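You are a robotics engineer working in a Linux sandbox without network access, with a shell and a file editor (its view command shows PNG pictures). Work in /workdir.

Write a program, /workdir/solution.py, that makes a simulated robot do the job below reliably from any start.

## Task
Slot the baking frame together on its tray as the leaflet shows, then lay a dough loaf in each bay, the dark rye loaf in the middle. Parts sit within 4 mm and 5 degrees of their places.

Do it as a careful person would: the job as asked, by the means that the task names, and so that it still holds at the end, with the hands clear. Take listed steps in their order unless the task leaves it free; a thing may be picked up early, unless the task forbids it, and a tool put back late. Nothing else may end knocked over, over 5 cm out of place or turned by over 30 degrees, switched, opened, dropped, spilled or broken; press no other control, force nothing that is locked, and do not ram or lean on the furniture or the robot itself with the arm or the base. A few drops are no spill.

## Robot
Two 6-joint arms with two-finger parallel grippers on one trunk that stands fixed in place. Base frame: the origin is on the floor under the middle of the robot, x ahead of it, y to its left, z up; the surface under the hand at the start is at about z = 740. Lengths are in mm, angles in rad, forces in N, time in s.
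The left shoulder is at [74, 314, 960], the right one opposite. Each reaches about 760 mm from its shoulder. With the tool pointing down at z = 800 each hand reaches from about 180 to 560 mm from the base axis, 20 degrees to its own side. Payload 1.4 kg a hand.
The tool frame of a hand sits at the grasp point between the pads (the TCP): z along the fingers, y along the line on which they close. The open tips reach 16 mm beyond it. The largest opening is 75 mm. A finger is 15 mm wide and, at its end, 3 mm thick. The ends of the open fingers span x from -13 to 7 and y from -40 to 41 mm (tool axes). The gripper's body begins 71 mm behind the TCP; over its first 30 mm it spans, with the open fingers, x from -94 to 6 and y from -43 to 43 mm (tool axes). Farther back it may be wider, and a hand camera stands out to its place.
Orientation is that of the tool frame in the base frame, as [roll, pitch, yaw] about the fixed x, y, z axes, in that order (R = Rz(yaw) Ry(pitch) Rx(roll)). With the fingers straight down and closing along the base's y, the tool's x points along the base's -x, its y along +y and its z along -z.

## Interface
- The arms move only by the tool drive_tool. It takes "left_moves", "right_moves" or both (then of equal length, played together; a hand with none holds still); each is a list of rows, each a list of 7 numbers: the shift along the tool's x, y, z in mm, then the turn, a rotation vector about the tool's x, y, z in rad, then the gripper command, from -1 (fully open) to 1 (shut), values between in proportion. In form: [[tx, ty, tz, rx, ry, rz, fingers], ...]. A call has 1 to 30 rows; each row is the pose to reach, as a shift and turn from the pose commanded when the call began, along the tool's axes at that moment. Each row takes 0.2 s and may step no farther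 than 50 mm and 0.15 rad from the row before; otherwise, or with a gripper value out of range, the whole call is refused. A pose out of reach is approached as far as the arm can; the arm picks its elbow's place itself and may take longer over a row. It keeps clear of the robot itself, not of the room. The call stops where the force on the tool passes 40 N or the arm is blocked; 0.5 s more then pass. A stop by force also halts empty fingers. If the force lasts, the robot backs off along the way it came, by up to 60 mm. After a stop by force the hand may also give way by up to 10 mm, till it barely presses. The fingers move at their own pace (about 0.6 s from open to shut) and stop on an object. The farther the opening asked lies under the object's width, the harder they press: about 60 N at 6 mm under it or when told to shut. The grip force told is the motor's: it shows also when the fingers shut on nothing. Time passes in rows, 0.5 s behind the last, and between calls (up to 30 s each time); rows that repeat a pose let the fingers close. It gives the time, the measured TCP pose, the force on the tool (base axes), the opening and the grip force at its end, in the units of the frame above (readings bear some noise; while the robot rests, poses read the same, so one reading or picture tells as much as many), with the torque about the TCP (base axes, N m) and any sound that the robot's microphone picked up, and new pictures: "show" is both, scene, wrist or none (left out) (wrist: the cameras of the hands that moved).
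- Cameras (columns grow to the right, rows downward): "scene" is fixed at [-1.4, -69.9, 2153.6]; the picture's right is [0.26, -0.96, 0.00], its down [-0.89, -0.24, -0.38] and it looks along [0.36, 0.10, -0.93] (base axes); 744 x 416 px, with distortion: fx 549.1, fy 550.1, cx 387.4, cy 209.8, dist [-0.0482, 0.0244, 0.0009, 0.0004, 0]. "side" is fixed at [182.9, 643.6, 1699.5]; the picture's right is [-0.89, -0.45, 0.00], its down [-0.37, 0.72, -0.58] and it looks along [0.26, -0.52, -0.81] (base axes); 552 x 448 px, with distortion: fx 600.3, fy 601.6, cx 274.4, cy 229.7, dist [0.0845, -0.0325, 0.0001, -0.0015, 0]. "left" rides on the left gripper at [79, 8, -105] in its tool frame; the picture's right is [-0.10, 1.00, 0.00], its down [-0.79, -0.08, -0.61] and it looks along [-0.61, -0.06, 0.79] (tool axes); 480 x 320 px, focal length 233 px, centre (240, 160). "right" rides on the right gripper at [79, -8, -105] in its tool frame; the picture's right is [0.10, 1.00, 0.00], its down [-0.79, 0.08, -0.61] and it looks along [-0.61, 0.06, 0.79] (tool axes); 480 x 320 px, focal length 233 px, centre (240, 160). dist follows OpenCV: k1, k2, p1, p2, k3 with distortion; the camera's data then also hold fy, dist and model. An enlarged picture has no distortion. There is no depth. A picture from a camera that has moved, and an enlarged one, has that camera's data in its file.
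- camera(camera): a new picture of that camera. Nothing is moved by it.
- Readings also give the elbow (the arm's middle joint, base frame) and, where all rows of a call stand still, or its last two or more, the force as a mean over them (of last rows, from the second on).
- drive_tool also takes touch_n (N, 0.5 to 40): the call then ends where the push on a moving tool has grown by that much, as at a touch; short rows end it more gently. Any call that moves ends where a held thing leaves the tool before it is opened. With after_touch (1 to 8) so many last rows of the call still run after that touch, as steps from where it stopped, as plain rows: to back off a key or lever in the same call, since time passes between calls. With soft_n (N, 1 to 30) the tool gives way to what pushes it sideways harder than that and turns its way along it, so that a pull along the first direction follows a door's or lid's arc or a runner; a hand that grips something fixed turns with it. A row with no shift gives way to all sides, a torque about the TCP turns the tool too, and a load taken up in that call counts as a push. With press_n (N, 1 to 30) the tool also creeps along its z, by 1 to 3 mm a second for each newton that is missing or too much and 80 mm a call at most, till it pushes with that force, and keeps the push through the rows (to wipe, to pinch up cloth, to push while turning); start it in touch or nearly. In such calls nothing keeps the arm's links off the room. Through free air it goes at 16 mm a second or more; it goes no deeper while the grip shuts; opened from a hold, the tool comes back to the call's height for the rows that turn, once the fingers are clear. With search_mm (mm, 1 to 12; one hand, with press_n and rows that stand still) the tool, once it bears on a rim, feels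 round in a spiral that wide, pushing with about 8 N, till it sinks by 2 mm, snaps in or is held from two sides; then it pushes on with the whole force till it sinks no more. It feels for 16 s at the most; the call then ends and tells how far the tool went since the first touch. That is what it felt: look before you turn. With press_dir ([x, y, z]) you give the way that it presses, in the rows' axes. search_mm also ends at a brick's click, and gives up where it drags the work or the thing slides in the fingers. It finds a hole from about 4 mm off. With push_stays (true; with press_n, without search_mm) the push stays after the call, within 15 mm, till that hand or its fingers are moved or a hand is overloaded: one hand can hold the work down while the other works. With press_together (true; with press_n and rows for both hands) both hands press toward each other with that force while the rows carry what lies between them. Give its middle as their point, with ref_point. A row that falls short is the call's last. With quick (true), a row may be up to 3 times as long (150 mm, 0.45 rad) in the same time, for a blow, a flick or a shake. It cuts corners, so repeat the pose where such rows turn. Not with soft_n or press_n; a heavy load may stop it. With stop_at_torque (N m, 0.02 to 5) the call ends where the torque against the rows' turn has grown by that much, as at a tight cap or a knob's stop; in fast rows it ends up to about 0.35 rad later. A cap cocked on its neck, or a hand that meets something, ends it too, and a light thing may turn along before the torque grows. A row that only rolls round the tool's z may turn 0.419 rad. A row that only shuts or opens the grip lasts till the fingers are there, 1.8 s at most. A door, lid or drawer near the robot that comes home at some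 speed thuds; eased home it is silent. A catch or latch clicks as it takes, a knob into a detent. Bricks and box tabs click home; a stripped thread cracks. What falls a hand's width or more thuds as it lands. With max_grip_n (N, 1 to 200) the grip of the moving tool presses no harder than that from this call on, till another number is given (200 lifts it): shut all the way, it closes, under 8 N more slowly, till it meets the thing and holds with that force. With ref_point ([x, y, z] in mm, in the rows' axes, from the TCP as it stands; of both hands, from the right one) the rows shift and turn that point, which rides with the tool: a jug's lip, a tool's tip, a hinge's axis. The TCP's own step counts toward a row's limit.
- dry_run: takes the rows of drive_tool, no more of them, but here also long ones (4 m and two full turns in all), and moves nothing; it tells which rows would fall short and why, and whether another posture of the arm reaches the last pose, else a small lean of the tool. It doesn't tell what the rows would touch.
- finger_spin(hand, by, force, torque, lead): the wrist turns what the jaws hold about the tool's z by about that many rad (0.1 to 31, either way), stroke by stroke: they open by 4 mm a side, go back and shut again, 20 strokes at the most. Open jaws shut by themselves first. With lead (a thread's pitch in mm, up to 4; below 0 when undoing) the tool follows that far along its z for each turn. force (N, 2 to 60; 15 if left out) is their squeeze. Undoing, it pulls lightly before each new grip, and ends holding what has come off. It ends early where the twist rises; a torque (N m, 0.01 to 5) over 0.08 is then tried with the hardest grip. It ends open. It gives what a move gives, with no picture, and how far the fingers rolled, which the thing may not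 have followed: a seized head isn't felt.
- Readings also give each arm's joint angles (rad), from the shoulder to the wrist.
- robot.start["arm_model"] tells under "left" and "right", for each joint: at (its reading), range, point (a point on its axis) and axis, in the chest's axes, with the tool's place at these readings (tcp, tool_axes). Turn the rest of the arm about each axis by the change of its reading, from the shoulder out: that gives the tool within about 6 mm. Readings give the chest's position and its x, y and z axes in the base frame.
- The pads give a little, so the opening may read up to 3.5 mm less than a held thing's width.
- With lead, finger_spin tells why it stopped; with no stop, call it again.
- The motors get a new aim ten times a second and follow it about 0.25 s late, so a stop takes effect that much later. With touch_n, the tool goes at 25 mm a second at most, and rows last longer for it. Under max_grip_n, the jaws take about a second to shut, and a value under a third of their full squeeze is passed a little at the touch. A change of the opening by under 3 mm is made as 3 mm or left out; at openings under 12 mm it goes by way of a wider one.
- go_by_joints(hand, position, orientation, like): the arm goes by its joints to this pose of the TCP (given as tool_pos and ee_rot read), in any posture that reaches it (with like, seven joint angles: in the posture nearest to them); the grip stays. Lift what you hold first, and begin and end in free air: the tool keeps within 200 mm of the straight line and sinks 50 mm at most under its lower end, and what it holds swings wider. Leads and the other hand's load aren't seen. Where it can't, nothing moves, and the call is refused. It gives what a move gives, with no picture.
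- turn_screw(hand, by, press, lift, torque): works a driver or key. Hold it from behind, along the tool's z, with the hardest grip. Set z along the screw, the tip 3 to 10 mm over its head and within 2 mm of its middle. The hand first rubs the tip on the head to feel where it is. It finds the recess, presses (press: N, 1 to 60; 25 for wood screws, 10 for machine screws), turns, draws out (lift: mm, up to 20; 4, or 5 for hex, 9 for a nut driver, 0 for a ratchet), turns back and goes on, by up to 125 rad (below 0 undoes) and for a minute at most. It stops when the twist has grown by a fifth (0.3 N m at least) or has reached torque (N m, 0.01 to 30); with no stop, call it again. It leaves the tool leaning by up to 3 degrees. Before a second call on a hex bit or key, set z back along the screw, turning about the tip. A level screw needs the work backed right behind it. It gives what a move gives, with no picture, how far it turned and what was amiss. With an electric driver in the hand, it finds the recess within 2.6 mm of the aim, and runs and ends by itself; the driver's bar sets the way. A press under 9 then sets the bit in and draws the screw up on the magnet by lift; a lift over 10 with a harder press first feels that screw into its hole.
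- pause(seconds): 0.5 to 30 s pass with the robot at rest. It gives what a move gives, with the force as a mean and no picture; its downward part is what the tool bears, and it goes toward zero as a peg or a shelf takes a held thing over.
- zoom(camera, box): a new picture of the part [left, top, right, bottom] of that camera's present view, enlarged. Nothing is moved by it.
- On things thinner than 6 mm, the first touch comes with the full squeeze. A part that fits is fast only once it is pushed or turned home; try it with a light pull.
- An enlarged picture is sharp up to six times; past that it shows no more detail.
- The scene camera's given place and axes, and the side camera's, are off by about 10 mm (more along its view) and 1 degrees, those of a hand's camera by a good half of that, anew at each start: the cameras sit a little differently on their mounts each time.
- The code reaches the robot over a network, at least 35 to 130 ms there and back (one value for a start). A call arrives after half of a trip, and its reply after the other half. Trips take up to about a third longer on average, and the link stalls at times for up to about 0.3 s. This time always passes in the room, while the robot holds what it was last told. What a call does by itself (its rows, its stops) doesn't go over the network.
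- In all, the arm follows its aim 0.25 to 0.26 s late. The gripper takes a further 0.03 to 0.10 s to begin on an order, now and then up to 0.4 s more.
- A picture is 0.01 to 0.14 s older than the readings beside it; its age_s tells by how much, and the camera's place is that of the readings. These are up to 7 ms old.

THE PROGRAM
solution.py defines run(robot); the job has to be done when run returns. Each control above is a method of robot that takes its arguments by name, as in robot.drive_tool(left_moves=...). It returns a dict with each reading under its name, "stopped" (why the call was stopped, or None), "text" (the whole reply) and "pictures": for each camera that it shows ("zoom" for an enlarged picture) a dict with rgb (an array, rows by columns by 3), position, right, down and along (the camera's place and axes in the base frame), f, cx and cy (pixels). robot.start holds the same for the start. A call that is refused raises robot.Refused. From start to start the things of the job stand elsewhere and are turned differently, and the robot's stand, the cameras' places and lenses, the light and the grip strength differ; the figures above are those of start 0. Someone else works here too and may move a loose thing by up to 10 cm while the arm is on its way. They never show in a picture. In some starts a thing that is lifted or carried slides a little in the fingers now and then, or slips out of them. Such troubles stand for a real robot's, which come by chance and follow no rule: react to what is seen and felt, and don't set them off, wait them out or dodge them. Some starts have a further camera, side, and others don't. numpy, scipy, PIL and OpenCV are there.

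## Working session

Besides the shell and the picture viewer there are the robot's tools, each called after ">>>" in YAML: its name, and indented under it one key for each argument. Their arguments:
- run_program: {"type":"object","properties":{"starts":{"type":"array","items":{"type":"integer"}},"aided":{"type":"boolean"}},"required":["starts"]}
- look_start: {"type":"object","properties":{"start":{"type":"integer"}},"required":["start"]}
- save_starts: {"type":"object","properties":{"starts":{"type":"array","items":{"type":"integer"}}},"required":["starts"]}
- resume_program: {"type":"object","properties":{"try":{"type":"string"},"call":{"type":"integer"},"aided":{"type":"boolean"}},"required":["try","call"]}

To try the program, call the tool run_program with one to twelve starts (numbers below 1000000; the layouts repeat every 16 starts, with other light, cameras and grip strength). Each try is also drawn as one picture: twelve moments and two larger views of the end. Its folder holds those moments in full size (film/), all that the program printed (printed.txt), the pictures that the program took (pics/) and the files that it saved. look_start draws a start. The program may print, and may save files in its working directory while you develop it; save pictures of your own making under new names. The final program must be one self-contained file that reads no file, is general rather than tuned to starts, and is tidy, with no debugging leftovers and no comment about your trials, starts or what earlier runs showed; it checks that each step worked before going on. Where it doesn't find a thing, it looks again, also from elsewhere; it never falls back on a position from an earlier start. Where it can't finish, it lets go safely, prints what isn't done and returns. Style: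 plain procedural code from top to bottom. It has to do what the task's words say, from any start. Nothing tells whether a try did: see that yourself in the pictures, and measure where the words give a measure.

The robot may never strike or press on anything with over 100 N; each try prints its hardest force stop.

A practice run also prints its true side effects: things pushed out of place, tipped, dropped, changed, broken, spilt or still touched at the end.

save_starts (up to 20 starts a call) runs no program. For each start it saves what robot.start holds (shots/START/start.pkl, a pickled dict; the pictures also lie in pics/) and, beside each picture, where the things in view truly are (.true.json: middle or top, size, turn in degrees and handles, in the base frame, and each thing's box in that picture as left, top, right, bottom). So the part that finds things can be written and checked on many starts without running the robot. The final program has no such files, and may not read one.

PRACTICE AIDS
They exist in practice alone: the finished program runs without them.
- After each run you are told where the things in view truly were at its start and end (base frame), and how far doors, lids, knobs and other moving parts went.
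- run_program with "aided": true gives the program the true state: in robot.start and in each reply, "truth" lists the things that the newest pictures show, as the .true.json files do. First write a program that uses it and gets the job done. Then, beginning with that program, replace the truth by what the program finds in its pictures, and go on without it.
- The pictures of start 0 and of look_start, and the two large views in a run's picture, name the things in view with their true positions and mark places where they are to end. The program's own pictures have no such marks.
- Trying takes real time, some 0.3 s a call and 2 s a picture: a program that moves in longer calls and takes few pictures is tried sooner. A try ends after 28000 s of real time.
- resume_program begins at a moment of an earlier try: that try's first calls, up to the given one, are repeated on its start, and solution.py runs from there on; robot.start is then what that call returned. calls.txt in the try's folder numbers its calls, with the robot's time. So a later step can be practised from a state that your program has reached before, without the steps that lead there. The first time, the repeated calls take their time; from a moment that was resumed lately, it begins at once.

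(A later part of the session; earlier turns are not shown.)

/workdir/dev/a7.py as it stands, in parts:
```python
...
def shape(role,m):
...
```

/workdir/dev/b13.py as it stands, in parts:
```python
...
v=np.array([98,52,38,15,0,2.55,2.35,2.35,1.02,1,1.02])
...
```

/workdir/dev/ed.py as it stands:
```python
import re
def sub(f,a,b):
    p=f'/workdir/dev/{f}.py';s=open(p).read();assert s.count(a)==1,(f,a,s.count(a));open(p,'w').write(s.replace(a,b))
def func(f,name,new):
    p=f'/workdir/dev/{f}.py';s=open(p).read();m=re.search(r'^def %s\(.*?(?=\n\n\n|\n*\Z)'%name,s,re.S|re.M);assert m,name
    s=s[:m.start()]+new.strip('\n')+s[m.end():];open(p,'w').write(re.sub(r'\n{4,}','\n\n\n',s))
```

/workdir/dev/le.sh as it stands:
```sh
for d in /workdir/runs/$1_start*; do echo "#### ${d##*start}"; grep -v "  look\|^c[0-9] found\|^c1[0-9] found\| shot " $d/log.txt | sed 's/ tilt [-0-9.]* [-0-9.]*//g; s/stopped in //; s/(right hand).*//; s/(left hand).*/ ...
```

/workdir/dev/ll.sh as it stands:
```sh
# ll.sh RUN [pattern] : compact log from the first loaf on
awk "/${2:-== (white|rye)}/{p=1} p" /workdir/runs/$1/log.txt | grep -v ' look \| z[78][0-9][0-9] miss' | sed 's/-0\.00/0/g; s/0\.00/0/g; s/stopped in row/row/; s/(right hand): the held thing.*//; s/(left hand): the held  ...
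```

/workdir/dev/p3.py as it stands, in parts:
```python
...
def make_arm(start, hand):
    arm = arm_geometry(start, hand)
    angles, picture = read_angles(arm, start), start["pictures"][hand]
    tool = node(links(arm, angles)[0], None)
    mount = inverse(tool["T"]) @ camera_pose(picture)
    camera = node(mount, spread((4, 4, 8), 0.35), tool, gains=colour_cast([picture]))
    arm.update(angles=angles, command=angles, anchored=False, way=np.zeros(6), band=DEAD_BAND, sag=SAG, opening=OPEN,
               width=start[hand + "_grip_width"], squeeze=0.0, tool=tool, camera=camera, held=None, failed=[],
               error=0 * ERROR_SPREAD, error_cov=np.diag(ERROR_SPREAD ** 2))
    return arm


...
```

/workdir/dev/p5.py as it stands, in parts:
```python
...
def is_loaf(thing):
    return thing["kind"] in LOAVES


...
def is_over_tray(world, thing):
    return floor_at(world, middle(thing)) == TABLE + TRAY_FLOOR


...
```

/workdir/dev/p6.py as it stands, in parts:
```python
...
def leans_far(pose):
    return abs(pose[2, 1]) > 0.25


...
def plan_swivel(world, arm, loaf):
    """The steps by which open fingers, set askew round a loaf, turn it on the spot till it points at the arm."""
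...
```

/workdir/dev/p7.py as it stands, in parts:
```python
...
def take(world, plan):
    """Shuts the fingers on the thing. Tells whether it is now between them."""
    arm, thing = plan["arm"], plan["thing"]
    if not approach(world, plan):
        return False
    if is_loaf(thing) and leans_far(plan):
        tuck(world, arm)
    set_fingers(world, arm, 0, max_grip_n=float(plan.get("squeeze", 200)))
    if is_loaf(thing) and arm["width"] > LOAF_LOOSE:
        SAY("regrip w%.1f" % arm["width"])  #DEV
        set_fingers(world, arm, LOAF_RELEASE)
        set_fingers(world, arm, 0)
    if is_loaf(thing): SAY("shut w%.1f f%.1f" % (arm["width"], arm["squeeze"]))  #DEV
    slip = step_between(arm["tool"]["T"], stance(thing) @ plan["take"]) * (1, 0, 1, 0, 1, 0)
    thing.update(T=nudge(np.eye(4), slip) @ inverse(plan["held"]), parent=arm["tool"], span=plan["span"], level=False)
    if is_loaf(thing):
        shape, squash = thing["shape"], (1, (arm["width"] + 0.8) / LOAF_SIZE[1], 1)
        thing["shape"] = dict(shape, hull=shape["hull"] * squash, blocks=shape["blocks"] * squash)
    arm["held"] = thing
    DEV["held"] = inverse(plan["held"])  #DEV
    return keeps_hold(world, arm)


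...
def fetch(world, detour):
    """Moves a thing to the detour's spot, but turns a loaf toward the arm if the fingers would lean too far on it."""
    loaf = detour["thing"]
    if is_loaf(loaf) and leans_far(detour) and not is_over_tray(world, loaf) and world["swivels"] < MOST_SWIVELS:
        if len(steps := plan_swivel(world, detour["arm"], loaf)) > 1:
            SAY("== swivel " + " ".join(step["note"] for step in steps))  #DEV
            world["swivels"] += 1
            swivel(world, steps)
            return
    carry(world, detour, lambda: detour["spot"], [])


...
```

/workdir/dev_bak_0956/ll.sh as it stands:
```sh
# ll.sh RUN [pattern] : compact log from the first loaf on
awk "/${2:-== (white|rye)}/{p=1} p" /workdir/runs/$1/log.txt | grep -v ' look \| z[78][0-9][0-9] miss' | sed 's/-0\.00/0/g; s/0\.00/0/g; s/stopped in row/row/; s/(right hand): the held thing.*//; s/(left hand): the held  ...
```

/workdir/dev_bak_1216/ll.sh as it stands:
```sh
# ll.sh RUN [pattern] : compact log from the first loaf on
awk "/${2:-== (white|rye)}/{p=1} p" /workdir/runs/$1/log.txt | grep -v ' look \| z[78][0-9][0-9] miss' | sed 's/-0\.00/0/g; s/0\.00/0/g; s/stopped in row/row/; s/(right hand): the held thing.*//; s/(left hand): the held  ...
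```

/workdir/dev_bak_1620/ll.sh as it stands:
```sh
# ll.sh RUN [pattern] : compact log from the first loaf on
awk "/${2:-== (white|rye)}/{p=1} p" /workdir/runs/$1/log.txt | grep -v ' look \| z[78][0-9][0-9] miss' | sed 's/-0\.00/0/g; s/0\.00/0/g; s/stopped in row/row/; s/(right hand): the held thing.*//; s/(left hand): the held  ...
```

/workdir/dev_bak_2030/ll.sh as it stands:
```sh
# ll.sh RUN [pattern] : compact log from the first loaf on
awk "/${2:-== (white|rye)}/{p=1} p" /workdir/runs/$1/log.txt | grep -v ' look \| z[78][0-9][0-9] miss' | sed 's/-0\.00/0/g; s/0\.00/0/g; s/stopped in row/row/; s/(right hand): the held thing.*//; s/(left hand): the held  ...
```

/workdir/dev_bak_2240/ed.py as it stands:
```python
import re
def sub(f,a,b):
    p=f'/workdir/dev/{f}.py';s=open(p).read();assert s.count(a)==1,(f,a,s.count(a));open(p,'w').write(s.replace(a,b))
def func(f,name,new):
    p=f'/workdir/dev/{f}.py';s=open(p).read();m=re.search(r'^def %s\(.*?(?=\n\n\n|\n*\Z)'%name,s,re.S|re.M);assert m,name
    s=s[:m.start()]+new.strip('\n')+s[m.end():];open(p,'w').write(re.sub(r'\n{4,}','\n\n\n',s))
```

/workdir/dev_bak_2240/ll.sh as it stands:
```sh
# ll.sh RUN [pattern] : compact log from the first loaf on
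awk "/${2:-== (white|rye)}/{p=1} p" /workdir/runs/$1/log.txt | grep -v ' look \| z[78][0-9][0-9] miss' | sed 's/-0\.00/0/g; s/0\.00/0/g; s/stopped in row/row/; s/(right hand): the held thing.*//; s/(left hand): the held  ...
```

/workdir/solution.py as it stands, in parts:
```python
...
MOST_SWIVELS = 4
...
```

```bash
cd /workdir; cat > /tmp/e2.py <<'EOF'
exec(open('/workdir/dev/ed.py').read())
sub('p7','if is_loaf(thing) and leans_far(plan):','if is_loaf(thing) and leans_far(plan["take"]):')
sub('p7','leans_far(detour) and not is_over_tray(world, loaf) and world["swivels"] < MOST_SWIVELS:\n        if len(steps := plan_swivel(world, detour["arm"], loaf)) > 1:','leans_far(detour["take"]) and not is_over_tray(world, loaf):\n        if world["swivels"] < MOST_SWIVELS and len(steps := plan_swivel(world, detour["arm"], loaf)) > 1:')
sub('p3','squeeze=0.0, ','')
EOF
python /tmp/e2.py; cat dev/exp_nudge.py; cat dev/dbg.py; sh dev/le.sh 063 "nudge|result|after" 150 | head -60
```

```text
# experiment: displace loaves in their bays and nudge them back
_assemble=assemble
def state(world,bay):
    t=occupant(world,*bay)
    if not t: return 'none'
    s=offset(t,goal_for(world,*bay));f=misplacement(world,*FRAME[3])
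    return '(%.1f %.1f %.1f) frame(%.1f %.1f)'%(s[0],s[1],s[5]/DEG,f[0],f[1])
def assemble(world):
    _assemble(world)
    rng=np.random.default_rng(int(abs(middle(of_kind(world,'tray')[0])[0])))
    for k in range(6):
        bay=BAYS[k%3]
        e=np.array([rng.choice((-1,1))*rng.uniform(2.5,6),rng.uniform(-3,3),rng.choice((-1,1))*rng.uniform(2,7)])
        for extra in (e,0*e):
            if not occupant(world,*bay): break
            before=state(world,bay);DEV['extra']=upright(extra[0],extra[1],0,extra[2]*DEG)
            nudge_loaf(world,occupant(world,*bay),goal_for(world,*bay));inspect(world)
            SAY('EXP %s %s -> aim %s got %s'%(bay,before,extra.round(1),state(world,bay)))
    DEV['extra']=np.eye(4)
    _assemble(world)
import pickle,sys,time
np.set_printoptions(suppress=True,linewidth=200,precision=2)
LAST={}
def DEBUG(views,matches): LAST['v']=views; LAST['m']=matches
def draw(view,matches=None,k=2):
    im=cv2.resize(np.clip(view['image'],0,255).astype(np.uint8)[:,:,::-1],None,fx=k,fy=k,interpolation=cv2.INTER_CUBIC).copy()
    for s,t,c in (matches if matches is not None else LAST['m']):
        if s['view'] is not view: continue
        p=(pixel_rates(s,[])[0]+.5)*k-.5
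        for a,m,cc,o in zip(p,s['miss'],c,s['outline']):
            col=((0,255,0) if o else (255,255,0)) if cc>.2 and abs(m)<1.3 else ((0,0,255) if o else (255,0,255))
            cv2.circle(im,(int(round(a[0]*16)),int(round(a[1]*16))),12,col,-1,cv2.LINE_AA,4)
    return im
def sheet(ims,cols,path,w=None):
    if w: ims=[cv2.resize(i,(w,int(i.shape[0]*w/i.shape[1])),interpolation=cv2.INTER_AREA) for i in ims]
    H=max(i.shape[0] for i in ims);W=max(i.shape[1] for i in ims);rows=(len(ims)+cols-1)//cols
    o=np.zeros((rows*H,cols*W,3),np.uint8)
    for k,i in enumerate(ims): o[k//cols*H:k//cols*H+i.shape[0],k%cols*W:k%cols*W+i.shape[1]]=i if i.ndim==3 else i[...,None]
    cv2.imwrite(path,o)
def fmt(T): return '(%.1f %.1f %.1f) yaw %.2f tilt %.1f %.1f'%(*T[:3,3],yaw_of(T)/DEG,T[2,0]/DEG,T[2,1]/DEG)
def fs(s): return '[%.1f %.1f %.1f | %.2f %.2f %.2f]'%(*s[:3],*(np.array(s[3:])/DEG))
CAND=[]
def desc(p):
    if p['cost']==np.inf: return 'X'
    T=p['take'];e=T[0,0]<0;T=T if e else HALF_TURN@T;a=Rotation.from_matrix(T[:3,:3]@TOOL_DOWN).as_euler('ZXY',degrees=True)
    return '%s%.0f(u%.0f t%.0f%s%s)'%(p['arm']['hand'][0].upper(),p['cost'],-T[0,3],-a[2],' l%.0f'%a[1] if abs(a[1])>1 else '',' s' if abs(a[0])>1 else '')

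DEV=dict(n=0,calls=0,truth=None,t=0,log=None,moves=[],looks=[])
def SAY(t):
    if DEV['log']: DEV['log'].write('c%d %s\n'%(DEV['calls'],t));DEV['log'].flush()
def NOTE(arm,reply):
    DEV['moves'].append(dict(c=DEV['calls'],h=arm['hand'],cmd=arm['command'],q=arm['angles'],w=arm['width'],f=reply[arm['hand']+'_contact_force'],band=arm['band'],sag=arm['sag'],T=arm['tool']['T']))
    for k in reply:
        if 'sound' in k and reply[k]: SAY('SOUND '+str(reply[k]))
def LOOKED(world,arm,views,moved):
    if not DEV['log'] or not views: return
    DEV['n']+=1;sheet([draw(v,k=1) for v in views],3,'l%03d.jpg'%DEV['calls'])
    t='  look '+' '.join('%d/%d'%(v['found'],v['shown']) for v in views)
    if arm: t+=' %s d%s'%(arm['hand'][0],fs(step_between(true_pose(arm,arm['angles']),arm['tool']['T'])))
    t+=''.join(' %s:%.2f'%(m['kind'][0],m['matched']) for m in moved)
    SAY(t)
    DEV['looks'].append(dict(c=DEV['calls'],truth=DEV['truth'],things=[(m['kind'],placed(m),m['parent'] is not None) for m in world['things']],cams=[placed(v['camera']) for v in views],gains=[v['camera'].get('gains',np.ones(3)) for v in views],screens=[np.array(v['screens'],np.float32) for v in views],tool=arm and arm['tool']['T']))
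class Spy:
    def __init__(s,r): s.r=r;s.start=r.start;s.Refused=r.Refused
    def __getattr__(s,n):
        def f(**k):
            DEV['calls']+=1;r=getattr(s.r,n)(**k);DEV['t']=r.get('time_s',DEV['t'])
            if r.get('truth') and (n=='zoom' and k['camera']=='scene'): DEV['truth']=r['truth']
            return r
        return f
if 'run' in globals():
    _run=run
    def run(robot):
        DEV['log']=open('log.txt','w');t=time.time()
        try: _run(Spy(robot))
        finally: pickle.dump((DEV['moves'],DEV['looks']),open('log.pkl','wb'));print('calls',DEV['calls'],'real %.0f'%(time.time()-t))

def SHOT(arm):
    p=apply(arm['tool']['T'],(0,0,20))+box((-110,110),(-110,110),(-60,60));vs=fixed_views(DEV['w'],p)+[hand_view(DEV['w'],arm)]
    sheet([draw(v,[],k=1) for v in vs],3,'s%03d.jpg'%DEV['calls'],400);SAY('shot w%.1f %s'%(arm['width'],fmt(arm['tool']['T'])));return True
#### 1018
#### 143
#### 189
```

```bash
cd /workdir; sh dev/ll.sh 073_start300 . 170 | head -120
```

```text
 found tray 0.9 0.9 (498.1 -112.3 740.0) yaw 83 tilt -0 -0.0; found long 0.7 0.9 (667.8 -145 740.0) yaw 84.9; found long 0.6 0.8 (711.5 -122.4 740.0) yaw 89.8; found cros
c35   long -63.5 R7(u20 t24 l-18); gm 1.7; ease out [-11.9 1.1 -0. ]; STOPPED row 7; DROPPED width 0.0; SEARCH;
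c131   long -63.5 R10(u20 t16 l-36); SEARCH; lost long 0.4 163/424; found long 0.7 0.8 (683.2 -141.8 745.5) yaw 92.5 tilt -0.8 57.2; examined long 915/980 (681.7 -141.8 7
c208   stand up long right8 span 18 (340 0 859.0) yaw 135 tilt 0 40.5; SEARCH;
c218   stand up long right19 span 18 (340 90 859.0) yaw 180 tilt 0 40.5; SEARCH;
c232   stand up long right27 span 18 (340 90 859.0) yaw 180 tilt 0 40.5; SEARCH;
c246   stand up long right34 span 18 (340 90 859.0) yaw 180 tilt 0 40.5; SEARCH;
c260   stand up long right40 span 18 (340 90 859.0) yaw 180 tilt 0 40.5; SEARCH;
c274   stand up long right45 span 18 (340 90 859.0) yaw 180 tilt 0 40.5; SEARCH;
c288   stand up long right52 span 18 (340 90 859.0) yaw 180 tilt 0 40.5; SEARCH;
c302   stand up long right57 span 18 (340 90 859.0) yaw 180 tilt 0 40.5; SEARCH;
c316   stand up long right64 span 18 (340 90 859.0) yaw 180 tilt 0 40.5; SEARCH;
c330   stand up long right69 span 18 (340 90 859.0) yaw 180 tilt 0 40.5; SEARCH;
c344   stand up long right75 span 18 (340 90 859.0) yaw 180 tilt 0 40.5; SEARCH;
c358   stand up long right80 span 18 (340 90 859.0) yaw 180 tilt 0 40.5; SEARCH;
c372   long -63.5 R12(u-20 t-16 l36); SEARCH; lost long 0.5 190/424; found long 0.5 0.8 (680.9 -142.2 748.6) yaw 93 tilt 0.1 57.3; examined long 899/952 (680.9 -141.6 743
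```

```bash
cd /workdir; grep -n "extra" dev/p*.py dev_bak_1620/p*.py | head; head -90 runs/073_start300/log.txt | cut -c1-190; cat dev/lg.sh
```

```text
dev/p4.py:80:    extra = abs(joint_loads(T, points, axes)) - USUAL_LOAD
dev/p4.py:81:    command = angles + arm["sag"] + SAG_GROWTH * extra + way * (arm["band"] + BAND_GROWTH * extra)
dev_bak_1620/p4.py:75:    extra = abs(joint_loads(T, points, axes)) - USUAL_LOAD
dev_bak_1620/p4.py:76:    command = angles + arm["sag"] + SAG_GROWTH * extra + way * (arm["band"] + BAND_GROWTH * extra)
c6 found tray 0.98 0.95 (498.1 -112.3 740.0) yaw 83.02 tilt -0.0 -0.0
c6 found long 0.73 0.95 (667.8 -145.0 740.0) yaw 84.92 tilt 0.0 0.0
c6 found long 0.64 0.82 (711.5 -122.4 740.0) yaw 89.86 tilt 0.0 0.0
c6 found cross 0.82 0.89 (536.9 309.6 740.0) yaw 24.06 tilt 0.0 0.0
c6 found cross 0.81 0.89 (566.0 100.0 740.0) yaw 177.14 tilt 0.0 0.0
c6 found cross 0.79 0.89 (587.6 148.1 740.0) yaw 1.36 tilt 0.0 0.0
c6 found cross 0.76 0.92 (626.7 217.6 740.0) yaw 174.55 tilt 0.0 0.0
c8 found rye 0.90 0.84 (399.5 -499.5 747.0) yaw 100.18 tilt 0.5 -2.9
c8 found white 1.30 0.83 (465.4 -367.0 746.4) yaw 101.52 tilt 0.1 1.5
c8 found white 1.13 0.82 (700.5 -391.5 745.7) yaw 78.91 tilt 1.8 2.9
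c8   look 25/25 62/66 481/490 26/26 t:0.96 l:0.94 l:0.91 c:0.92 c:0.91 c:0.90 c:0.92 r:0.84 w:0.83 w:0.82
c12   look 384/432 l d[-21.2 -5.4 6.3 | -1.55 1.81 1.19]
c14   look 335/347 l d[-2.5 -1.6 1.3 | 0.22 0.07 0.10]
c16   look 459/487 l d[1.5 -2.3 0.2 | -0.14 0.37 0.12]
c18   look 326/347 l d[4.0 1.7 0.7 | -0.42 0.60 0.31]
c21   look 317/317 296/326 322/339 l d[-0.1 0.0 -0.1 | -0.01 -0.07 0.06] t:0.96
c26   look 161/249 r d[-2.1 -28.8 1.6 | -0.50 3.00 0.51]
c28   look 359/370 r d[1.0 -2.1 -1.4 | -0.21 0.19 -0.04]
c30   look 267/299 r d[3.0 2.9 0.8 | -0.18 0.34 -0.52]
c32   look 367/415 r d[4.4 -2.8 5.2 | 0.64 0.96 -0.70]
c35   look 390/391 348/378 371/391 r d[0.2 0.2 0.1 | 0.02 0.03 -0.03] t:0.97
c35 == long -63.5 R7(u20 t24 l-18)
c39   look 407/414 287/461 292/327 r d[-1.1 1.9 0.3 | -0.43 -0.13 -0.08] l:0.97
c41   look 301/341 r d[0.4 0.1 0.0 | 0.02 0.09 0.07]
c44   look 287/346 r d[0.7 -0.4 -0.4 | 0.08 -0.01 0.03]
c48 grip miss 1.7
c49 ease out [-11.95   1.14  -0.  ]
c51 STOPPED stopped in row 7 (right hand): the held thing left the tool; the commanded 
c51 DROPPED width 0.0
c52 SEARCH
c62   look 0/0 l d[0.0 0.0 0.0 | 0.00 0.00 0.00]
c64   look 114/117 l d[-8.7 -0.6 -5.7 | 0.64 -0.45 -0.31]
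c66   look 69/69 l d[-2.3 -1.1 -0.7 | 0.12 -0.39 0.18]
c68   look 263/268 l d[-0.8 -0.4 -0.5 | 0.08 -0.24 -0.09]
c70   look 325/381 l d[1.6 0.2 0.7 | -0.00 0.29 -0.07]
c72   look 284/293 l d[0.9 -0.9 1.2 | 0.10 0.11 0.15]
c74   look 347/375 l d[-0.7 -0.1 -0.6 | 0.04 -0.15 0.01]
c76   look 0/0 l d[0.0 0.0 0.0 | 0.00 0.00 0.00]
c79   look 15/26 r d[-1.0 0.7 -1.6 | -0.19 -0.09 0.10]
c81   look 88/98 r d[-1.9 1.0 -0.5 | -0.52 -0.48 0.14]
c83   look 66/72 r d[0.0 0.2 0.5 | -0.12 0.11 -0.02]
c85   look 155/197 r d[1.7 0.1 0.3 | 0.12 0.30 -0.14]
c87   look 214/255 r d[-0.4 -1.2 0.6 | 0.31 0.07 0.13]
c89   look 134/171 r d[-0.3 0.3 -0.2 | 0.02 -0.06 -0.04]
c91   look 328/376 r d[-0.3 -0.3 -0.0 | 0.05 -0.27 -0.01]
c93   look 57/74 r d[0.1 0.0 0.3 | 0.05 0.04 -0.02]
c100   look 0/0 l d[0.0 0.0 0.0 | 0.00 0.00 0.00]
c102   look 119/121 l d[-0.4 0.8 0.3 | -0.09 0.03 -0.10]
c104   look 71/71 l d[-0.4 -0.2 -0.0 | 0.01 -0.07 0.03]
c106   look 263/267 l d[-0.0 -0.1 -0.6 | 0.04 -0.08 0.01]
c108   look 324/377 l d[0.7 -0.0 0.5 | 0.05 0.19 -0.06]
c110   look 286/294 l d[0.2 -0.5 0.6 | 0.01 0.01 0.04]
c112   look 344/374 l d[-0.6 0.1 -0.6 | -0.00 -0.15 -0.09]
c114   look 0/0 l d[0.0 0.0 0.0 | 0.00 0.00 0.00]
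c117   look 15/24 r d[-0.2 -0.0 -0.1 | -0.03 -0.02 0.02]
c119   look 87/96 r d[-0.9 0.3 -0.5 | -0.19 -0.20 0.12]
c121   look 66/68 r d[0.5 0.3 0.8 | -0.13 0.18 -0.01]
c123   look 163/204 r d[0.6 0.2 0.0 | 0.07 0.18 -0.09]
c125   look 215/252 r d[-0.1 -0.4 -0.1 | 0.23 0.06 -0.07]
c127   look 131/170 r d[-0.0 0.5 -0.2 | -0.03 -0.02 0.01]
c129   look 322/377 r d[-0.3 -0.6 -0.1 | 0.07 -0.27 0.18]
c131   look 59/73 r d[0.1 -0.1 0.3 | 0.06 0.02 -0.02]
c131 == long -63.5 R10(u20 t16 l-36)
c136   look 93/204 227/269 118/196 r d[0.3 -1.0 0.2 | -0.01 -0.05 -0.09] l:0.74
c138   look 137/210 r d[0.5 1.0 0.1 | -0.03 -0.09 -0.10]
c141   look 3/150 r d[-0.0 -0.1 0.0 | -0.01 0.00 0.00]
c143 SEARCH
c149 lost long 0.45 163/424
c149 found long 0.75 0.89 (683.2 -141.8 745.5) yaw 92.59 tilt -0.8 57.2
c151   look 0/0 l d[0.0 0.0 0.0 | 0.00 0.00 0.00]
c153   look 120/121 l d[-0.2 0.5 0.2 | -0.07 0.04 -0.06]
c155   look 69/69 l d[-0.6 -0.3 -0.1 | -0.04 -0.04 0.09]
c157   look 253/267 l d[0.4 -0.1 -0.5 | 0.06 -0.04 0.09]
c159   look 309/353 l d[0.6 0.2 0.4 | -0.01 0.25 -0.06]
c161   look 267/290 l d[0.1 -0.7 0.4 | 0.03 -0.03 0.03]
c163   look 336/371 l d[-0.7 0.3 -0.5 | 0.02 -0.13 0.02]
c165   look 0/0 l d[0.0 0.0 0.0 | 0.00 0.00 0.00]
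c168   look 15/26 r d[-0.3 -0.1 -0.1 | -0.02 -0.03 0.05]
c170   look 87/93 r d[-0.8 0.5 -0.4 | -0.14 -0.10 0.12]
c172   look 72/74 r d[0.3 0.2 0.6 | -0.07 0.16 -0.05]
c174   look 155/195 r d[0.5 0.3 0.1 | 0.12 0.25 -0.13]
c176   look 201/233 r d[0.1 -0.4 -0.0 | 0.13 0.05 0.05]
c178   look 106/159 r d[0.4 -0.0 0.9 | 0.14 0.14 -0.10]
c180   look 287/360 r d[-0.9 -0.8 -0.3 | -0.24 -0.14 0.10]
c182   look 58/75 r d[-0.2 0.2 -0.0 | 0.01 -0.01 0.01]
c191   look 81/87 r d[-0.7 0.4 0.0 | -0.10 -0.07 -0.01]
c193   look 172/182 r d[0.4 0.4 0.5 | 0.04 0.08 -0.20]
c193   look 358/383 294/310 127/132 134/154 l:0.93
c193 examined long 915/980 (681.7 -141.8 743.0) yaw 93.22 tilt 0.3 51.7
c198 found long 0.45 0.95 (708.9 -120.0 746.4) yaw 92.75 tilt -0.2 57.3
# lg.sh RUN c0 c1 [all]
awk -v a=$2 -v b=$3 -v all=$4 '{c=substr($1,2)+0} c>=a && c<=b && (all!="" || $2!="look")' /workdir/runs/$1/log.txt | sed 's/-0\.00/0/g; s/0\.00/0/g' | cut -c1-170
```

```bash
cd /workdir; sh dev/lg.sh 073_start300 198 250 1; python - <<'EOF'
import cv2,numpy as np,glob
d='runs/073_start300/'
fs=[f for f in sorted(glob.glob(d+'l2[0-3]?.jpg'))]
print(fs)
EOF
```

```text
c198 found long 0.45 0.95 (708.9 -120.0 746.4) yaw 92.75 tilt -0.2 57.3
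c206   look 213/230 r d[-1.4 -0.6 0.7 | -0.02 0.48 0.10]
c208   look 307/348 r d[0.6 0.6 0.6 | -0.12 -0.06 -0.11]
c208   look 241/246 114/120 33/43 43/54 l:0.96
c208 examined long 431/465 (709.6 -120.3 745.2) yaw 93.20 tilt 0.4 57.3
c208 == stand up long right8 span 18 (340.0 0.0 859.0) yaw 135.00 tilt 0.0 40.5
c212   look 436/582 127/300 6/149 r d[0.2 -0.1 0.0 | 0 0.01 0] l:0.49
c212 SEARCH
c218 == stand up long right19 span 18 (340.0 90.0 859.0) yaw 180 tilt 0.0 40.5
c223   look 357/497 134/377 5/48 r d[0.4 -0.1 0.1 | 0 0 -0.02] l:0.90
c225   look 29/212 r d[-0.3 -0.4 -2.0 | 0.09 0.03 -0.03]
c226 SEARCH
c232 == stand up long right27 span 18 (340.0 90.0 859.0) yaw 180 tilt 0.0 40.5
c237   look 356/499 134/377 4/66 r d[1.5 -0.3 0.1 | 0.01 0.06 -0.01] l:0.91
c239   look 34/209 r d[-0.0 -1.2 -2.0 | 0.15 0.05 -0.06]
c240 SEARCH
c246 == stand up long right34 span 18 (340.0 90.0 859.0) yaw 180 tilt 0.0 40.5
['runs/073_start300/l206.jpg', 'runs/073_start300/l208.jpg', 'runs/073_start300/l212.jpg', 'runs/073_start300/l223.jpg', 'runs/073_start300/l225.jpg', 'runs/073_start300/l237.jpg', 'runs/073_start300/l239.jpg']
```

View /workdir/runs/073_start300/film.png

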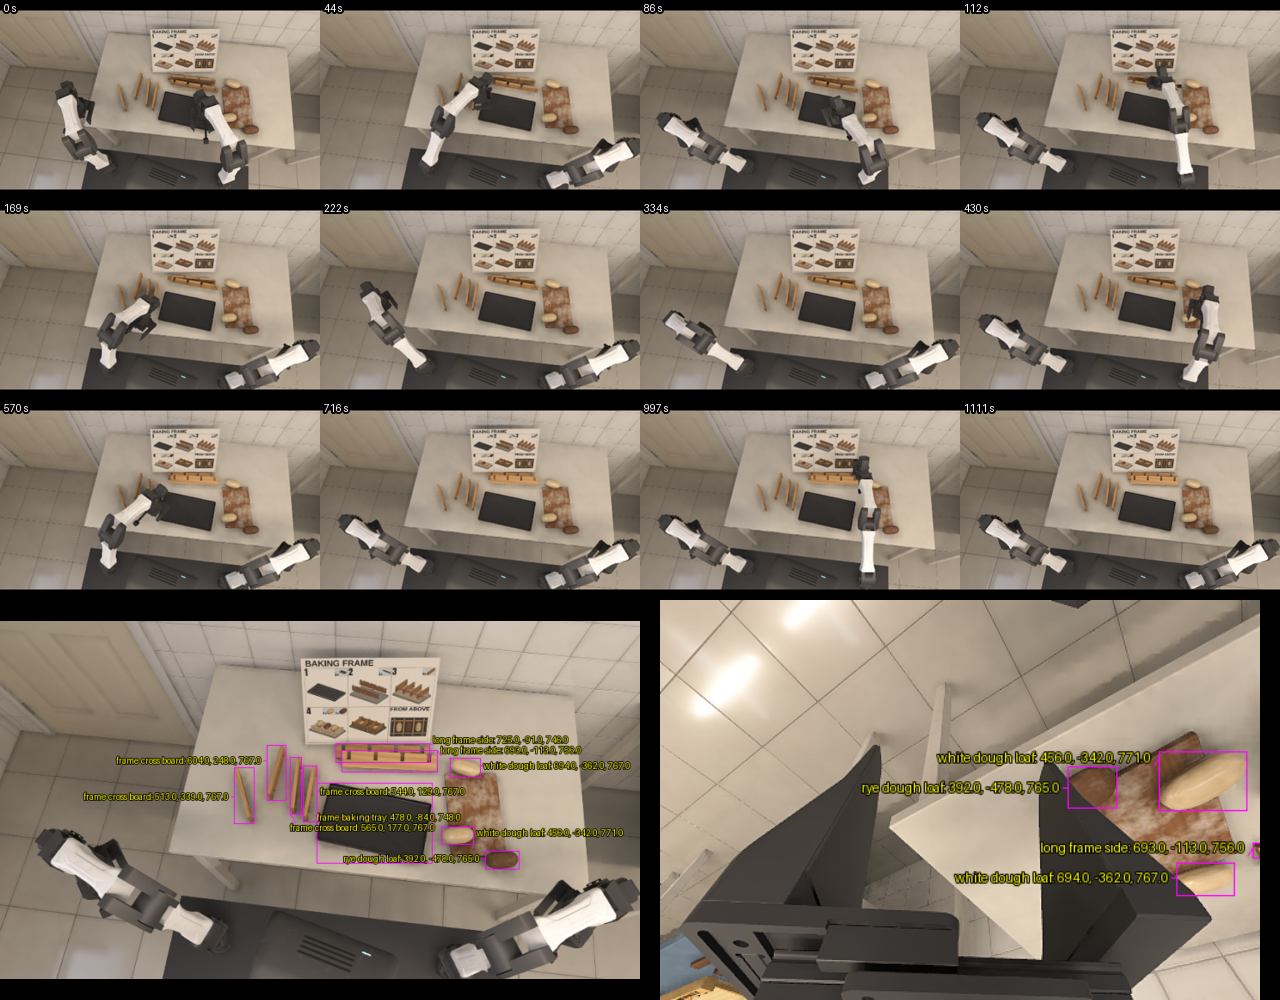

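```bash
cd /workdir; python - <<'EOF'
import cv2,numpy as np
d='runs/073_start300/'
ims=[cv2.imread(d+f) for f in ('l136.jpg','l223.jpg','l225.jpg')]
print([i.shape for i in ims])
W=1400
ims=[cv2.resize(i,(W,int(i.shape[0]*W/i.shape[1]))) if i.shape[1]>W else cv2.copyMakeBorder(i,0,0,0,W-i.shape[1],cv2.BORDER_CONSTANT) for i in ims]
cv2.imwrite('/tmp/v.jpg',np.vstack(ims))
EOF
```

```text
[(449, 2232, 3), (449, 2232, 3), (320, 1440, 3)]
```

View /tmp/v.jpg

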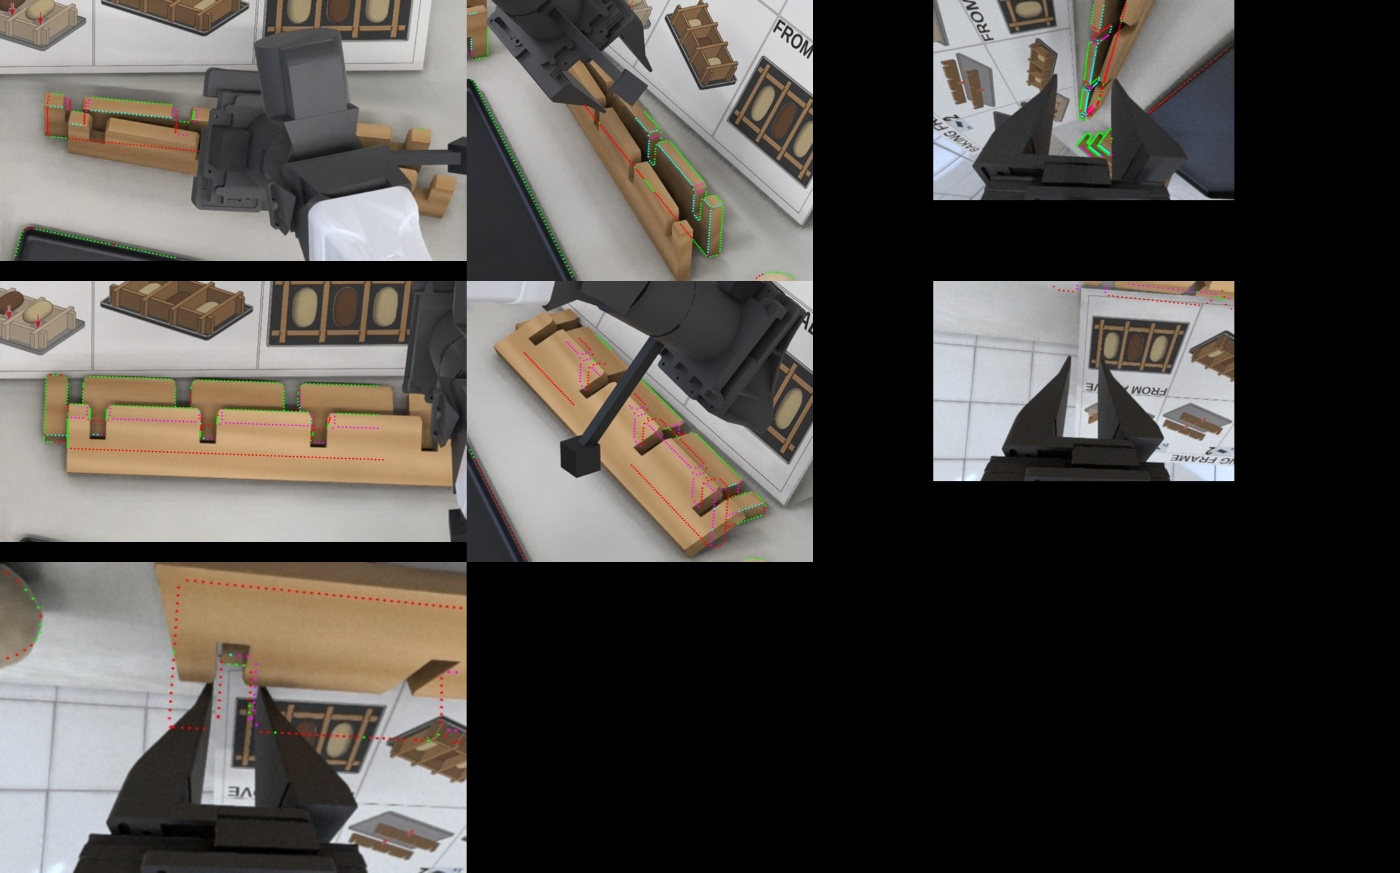

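```bash
cd /workdir; sed -n 1,300p dev/p5.py
```

```text
# ---------------------------------------------------------------- finding things

CELL = 2.5
GRID = np.stack(np.meshgrid(np.arange(60, 860, CELL), np.arange(-680, 680, CELL), indexing="ij"), -1)
UNSEEN = 0.4


def is_loaf(thing):
    return thing["kind"] in LOAVES


def corners(thing, T=None):
    a, b, h = thing["shape"]["size"]
    return apply(placed(thing) if T is None else T, box((-a / 2, a / 2), (-b / 2, b / 2), (0, h)))


def middle(thing):
    return corners(thing).mean(0)


def distance_to(thing, points):
    """Distance of points from the thing's box; below zero inside it."""
    half = thing["shape"]["size"] / 2
    beyond = abs(apply(inverse(placed(thing)), points) - UP * half[2]) - half
    return np.linalg.norm(np.maximum(beyond, 0), axis=-1) + np.minimum(beyond.max(-1), 0)


def resting_cov(thing, shift, angle, lift=0.1, tilt=0.1):
    """How unsure the pose of a resting thing is: along the table and about the upright, and out of that."""
    R = np.kron(np.eye(2), placed(thing)[:3, :3])
    return R.T @ spread((shift, shift, lift), (tilt, tilt, angle)) @ R


def evidence_for(view, colour, known):
    """From 0 to 1, how much each pixel looks like that colour; UNSEEN behind the robot and the known things."""
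    image = cv2.GaussianBlur(view["image"], (0, 0), 0.8)
    warm, yellow, light = warmth(image), yellowness(image), brightness(image)
    light = light - np.percentile(light, 75)
    evidence = {"wood": ramp(warm, 0.25, 0.42) * ramp(yellow, 0.01, 0.05),
                "white": ramp(yellow, 0.03, 0.07) * ramp(warm, 0.48, 0.38),
                "rye": ramp(warm, 0.22, 0.38) * ramp(yellow, 0.03, -0.02) * ramp(light, -0.1, -0.45),
                "tray": ramp(light, -0.3, -0.7) * ramp(warm, 0.25, 0.1),
                "plank": ramp(warm, 0.12, 0.28) * ramp(yellow, 0.08, 0.04)}[colour].astype(np.float32)
    for block in view["screens"] + [corners(t) for t in known if t["kind"] != "tray"]:
        pixels, depth = project(view, block)
        if depth.min() > 10:
            cv2.fillConvexPoly(evidence, cv2.convexHull(np.round(pixels).astype(np.int32)), UNSEEN)
    return evidence


def from_above(view, image, z):
    """The picture as a map of the level z."""
    pixels, depth = project(view, np.dstack([GRID, np.full(GRID.shape[:2], z)]))
    pixels[depth < 25] = -9
    return cv2.remap(image, pixels.astype(np.float32), None, cv2.INTER_LINEAR, borderValue=UNSEEN)


def grain(view, z):
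    """The direction of the edges in a map of the level z, as cosine and sine of twice their normal's angle."""
    red = np.log(cv2.GaussianBlur(view["image"], (0, 0), 0.8)[..., 0] + 12)
    gx, gy = np.gradient(from_above(view, red, z))
    power = gx ** 2 + gy ** 2 + 0.025 ** 2
    return (gx ** 2 - gy ** 2) / power, 2 * gx * gy / power


def guesses(view, kind, roll, floor, known, count=5):
    """Scored poses at which such a thing, rolled about its length and resting at that height, fits the picture."""
    shape = SHAPES[kind]
    rolled = frame(R=turn((roll, 0, 0))) @ frame(-UP * shape["size"][2] / 2)
    a, b, h = abs(rolled[:3, :3] @ shape["size"]) / 2
    loaf = kind in LOAVES
    centre = floor + h + (PLANK_SIZE[2] / 2 if loaf else 0)
    evidence = evidence_for(view, shape["colour"], known)
    footprint = np.min([from_above(view, evidence, centre + s * h * (0.4 if loaf else 0.9)) for s in (-1, 1)], 0)
    edges = grain(view, centre) if loaf else ()
    steps = np.arange(-int((a + b + 14) / CELL), int((a + b + 14) / CELL) + 1) * CELL
    x, y = np.meshgrid(steps, steps, indexing="ij")
    yaws = np.arange(0, np.pi, 0.2 if loaf else 4 / a)
    scores = []
    for yaw in yaws:
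        u, v = abs(x * np.cos(yaw) + y * np.sin(yaw)), abs(y * np.cos(yaw) - x * np.sin(yaw))
        beyond = np.hypot(np.maximum(u - a + b, 0), v) - b if loaf else np.maximum(u - a, v - b)
        inside, ring = beyond < 0, (beyond > 2) & (beyond < 12)
        sides, ends = ring & (u < 0.9 * a), ring & (v < b)
        pattern = inside / inside.sum() - 0.35 * sides / sides.sum() - 0.25 * ends / ends.sum()
        score = cv2.filter2D(footprint, -1, pattern)
        if loaf:
            rim, normal = abs(beyond) < 2.5, np.arctan2(*np.gradient(beyond)[::-1])
            patterns = [wave(2 * normal) * rim / rim.sum() for wave in (np.cos, np.sin)]
            score *= 0.6 + sum(cv2.filter2D(edge, -1, pattern) for edge, pattern in zip(edges, patterns))
        scores.append(score)
    best, which = np.max(scores, 0), np.argmax(scores, 0)
    peaks = np.argwhere((best >= cv2.dilate(best, np.ones((9, 9)))) & (best > 0.33))
    peaks = sorted(map(tuple, peaks), key=lambda p: -best[p])[:count]
    return [node(upright(*GRID[p], centre, yaws[which[p]]) @ rolled, None, kind=kind, shape=shape, score=best[p],
                 view=view, eye=placed(view["camera"])[:3, 3]) for p in peaks]


def overlaps(thing, others):
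    length = thing["shape"]["size"][0]
    spine = middle(thing) + np.outer(np.linspace(-0.45, 0.45, 20) * length, placed(thing)[:3, 0])
    return any(np.mean(distance_to(other, spine) < 2) > 0.35 for other in others
               if not {"tray", "plank"} & {other["kind"], thing["kind"]})


def is_cut_off(board):
    """Whether a board reaches the border of its picture, so that its length doesn't show."""
    ends = middle(board) + np.outer((-1, 1), placed(board)[:3, 0]) * (board["shape"]["size"][0] / 2 + 12)
    return not in_picture(board["view"], project(board["view"], ends)[0]).all()


def detect(views, kind, known, fallen=False):
    """The clearest thing of that kind that the views show apart from the known things, or None."""
    rolls = (0, np.pi / 2, -np.pi / 2) if fallen and kind in LENGTH else (0,)
    floors = (TABLE, FRAME_TOP) if fallen and kind != "tray" else (TABLE,)
    ranked = [g for view, roll, floor in itertools.product(views, rolls, floors)
              for g in guesses(view, kind, roll, floor, known)
              if floor == TABLE or any(distance_to(t, middle(g)) < 70 for t in known if t["kind"] in LENGTH)]
    best, record = None, 1.15
    for thing in sorted((g for g in ranked if not (kind in LENGTH and is_cut_off(g))), key=lambda g: -g["score"])[:12]:
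        if thing["score"] + 0.88 < record or overlaps(thing, known):
            continue
        loose = (5, 9) if is_loaf(thing) else (6, 10) if abs(thing["T"][2, 2]) < 0.5 else (0.1, 0.1)
        thing["cov"] = resting_cov(thing, 3, 5 if is_loaf(thing) else 2, *loose)
        fit([thing.pop("view")], [thing], [thing], known, coarse=[thing])
        CAND.append(thing)  #DEV
        if thing["matched"] > max(0.45, record - thing["score"]) and not overlaps(thing, known):
            best, record = thing, thing["matched"] + thing["score"]
    return best


# ---------------------------------------------------------------- looking

PARTS = {"tray": 1, "long": 2, "cross": 4, "rye": 1, "white": 2}
LOOSE_MOUNT = spread((12, 12, 20), 1.0)
QUARTERS = (box((170, 740), (-330, 560), (TABLE, TABLE + HEIGHT)),
            box((110, 790), (-620, -60), (TABLE, TABLE + HEIGHT)))


def screens(world, own=None):
    """The robot's blocks; of the arm whose camera looks, only its fingers and palm."""
    blocks = [corners(beam(world["arms"][0]))]
    for arm in world["arms"]:
        blocks += arm_blocks(arm)[:9 if arm is own else None]
    return blocks


def hand_view(world, arm):
    expect_tool(arm)
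    picture = world["robot"].camera(camera=arm["hand"])["pictures"][arm["hand"]]
    return make_view(picture, arm["camera"], screens(world, arm))


def fixed_views(world, points, cameras=None):
    """An enlarged picture of the room round these points from each fixed camera."""
    views = []
    for camera in cameras or world["cameras"]:
        size = np.array(camera["whole"]["image"].shape[1::-1])
        pixels = project(camera["whole"], points)[0]
        low, high = np.clip(pixels.min(0), 0, size), np.clip(pixels.max(0), 0, size)
        if (high - low).min() > 20:
            reply = world["robot"].zoom(camera=camera["name"], box=[int(v) for v in (*low, *high)])
            views.append(make_view(reply["pictures"]["zoom"], camera, screens(world)))
    return views


def surroundings(things, margin=30):
    points = np.vstack([corners(t) for t in things])
    return (points[:, None] + box((-margin, margin), (-margin, margin), (0,))).reshape(-1, 3)


def others_than(world, *things):
    return [t for t in world["things"] if not any(t is thing for thing in things)]


def of_kind(world, *kinds):
    return [t for t in world["things"] if t["kind"] in kinds]


def leeway(thing, scale):
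    """The covariance of a thing that may have moved by about that many mm, as the fingers or its support let it."""
    if thing["parent"]:
        turns = (0.15, 1.6 * scale, 0.5 * scale) if is_loaf(thing) else (0.15, scale, 0.15)
        return spread((1.5 * scale, 0.2, scale), turns)
    if thing["kind"] == "tray":
        return resting_cov(thing, 0.45 * scale ** 2, 0.2 * scale, 0.02, 0.01)
    if thing.get("level"):
        return resting_cov(thing, scale, (2 if is_loaf(thing) else 0.5) * scale, 0.02, 0.02)
    if is_loaf(thing):
        return spread(1.3 * scale, (4 * scale, 2 * scale, 2 * scale))
    return resting_cov(thing, scale, 0.5 * scale, 0.6 * scale, 0.6 * scale)


def floor_at(world, points):
    """The height of the table, the tray's floor or the plank under these points."""
    flat = np.asarray(points) * (1, 1, 0) + UP * (TABLE + 1)
    supports = [(t, TRAY_FLOOR) for t in of_kind(world, "tray")] + [(t, PLANK_SIZE[2]) for t in world["planks"]]
    return flat[..., 2] - 1 + sum(height * (distance_to(t, flat) < 0) for t, height in supports)


def height_over_floor(world, points):
    return (points[:, 2] - floor_at(world, points)).min()


def is_over_tray(world, thing):
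    return floor_at(world, middle(thing)) == TABLE + TRAY_FLOOR


def set_level(world, thing):
    """Puts a board that was seen all but flat on the table or the tray exactly on it, and a loaf on the tray too."""
    floor, T = floor_at(world, middle(thing)), thing["T"]
    if is_loaf(thing):
        near = is_over_tray(world, thing) and abs(middle(thing)[2] - LOAF_SIZE[2] / 2 - floor) < 9
    else:
        near = thing["kind"] != "tray" and abs(corners(thing)[::2, 2] - floor).max() < 8
    thing["level"] = bool(near) and not thing["parent"] and not thing["overturned"]
    if thing["level"]:
        thing["T"] = upright(*apply(T, 0.6 * thing["shape"]["size"][2] * UP)[:2], floor, yaw_of(T))


def fitness(thing):
    return thing["found"] - 0.5 * thing["shown"]


def snap_to_rim(views, tray, others):
    """Shifts the tray to where both edges of its rim show. Its outline alone may fit a shadow's edge as well."""
    shape, shifts = tray["shape"], np.arange(-7, 7.1, 0.5)
    steps = box(shifts, shifts, np.arange(-2, 3) * 0.005) @ np.eye(6)[[0, 1, 5]]
    score = -np.sum((steps * (1, 1, 0, 0, 0, 150) / 3) ** 2, 1)
    for hull in (shape["hull"], shape["mouth"]):
        edge = dict(tray, shape=dict(shape, hull=hull, blocks=shape["blocks"][:1]))
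        for seen in sightings(views, [edge], others):
            pixels, J, normals, weight = (a[::2] for a in (*pixel_rates(seen, [edge]), seen["normals"], seen["weight"]))
            moved, light = pixels + np.einsum("nkd,sd->snk", J, steps), brightness(seen["view"]["image"])
            score += np.tanh((read_pixels(light, moved + normals) - read_pixels(light, moved - normals)) / 0.2) @ weight
    tray.update(T=nudge(tray["T"], steps[score.argmax()]), cov=leeway(tray, 1.5))
    fit(views, [tray], [tray], others, reaches=(2, 2))


def follow_thing(world, views, thing, scale):
    """Finds a thing again that may have moved by a few times that many mm. In doubt, each view leads a search."""
    others, trials = others_than(world, thing), []
    swings = (0, 0.8, -0.8) if is_loaf(thing) and thing["parent"] else (0,)
    for leading, swing in itertools.product([views, []] + [[view] for view in views], swings):
        trial = dict(thing, T=about(np.eye(3)[1], 10 * UP, swing) @ thing["T"], cov=leeway(thing, scale))
        if leading:
            fit(leading, [trial], [trial], others, coarse=[trial])
        if leading is not views:
            fit(views, [trial], [trial], others)
        trials.append(trial)
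        if trial["found"] >= 0.75 * trial["shown"]:
            break
    thing.update(max(trials, key=fitness))
    if thing["kind"] == "tray":
        snap_to_rim(views, thing, others)
    set_level(world, thing)


def look(world, arm, around=(), moved=()):
    """Corrects the hand's pose and the things' by new pictures. Things that may have moved are sought widely.

    The fixed cameras join in where things to look around are given; over the tray, the second is tuned to the first.
    """
    views = (fixed_views(world, surroundings(around)) if around else []) + ([hand_view(world, arm)] if arm else [])
    tools = [arm["tool"]] if arm else []
    tuned = world["cameras"][1:] if any(t["kind"] == "tray" for t in around) else []
    before = [t["T"] for t in world["things"]]
    for thing in moved:
        follow_thing(world, views, thing, 3)
    for thing in world["things"]:
        half_hidden = is_loaf(thing) and thing["parent"] and placed(thing)[2, 3] < FRAME_TOP - 25
        thing["cov"] = leeway(thing, 0.01 if half_hidden else 0.6)
    unsure = [t for t in tools if np.trace(t["cov"][:3, :3]) > 8]
    cov = fit(views, world["things"], tools + world["things"] + tuned, coarse=unsure)
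    for thing, T in zip(world["things"], before):
        if thing["matched"] < 0.35:
            thing["T"] = T
    for camera in tuned:
        camera["cov"] = np.linalg.inv(0.7 * np.linalg.inv(cov[-6:, -6:]) + 0.3 * np.linalg.inv(LOOSE_MOUNT))
    LOOKED(world, arm, views, moved)  #DEV
    if arm and views[-1]["found"] > 0.5 * views[-1]["shown"]:
        learn_errors(arm, cov[:6, :6])
    return views


def is_seen(thing, share=0.55):
    return thing["matched"] > share and thing["found"] > 0.7 * share * thing["shown"]


def lacking(world, kinds):
    return [kind for kind in kinds if len(of_kind(world, kind)) < PARTS[kind]]


def add_things(world, views, kinds):
    """Adds what the views show of the things of those kinds that are not known yet."""
    for kind in kinds:
        while lacking(world, (kind,)) and (thing := detect(views, kind, world["things"], world["begun"])):
            thing.update(doubtful=world["begun"] and kind != "tray", overturned=False)
```

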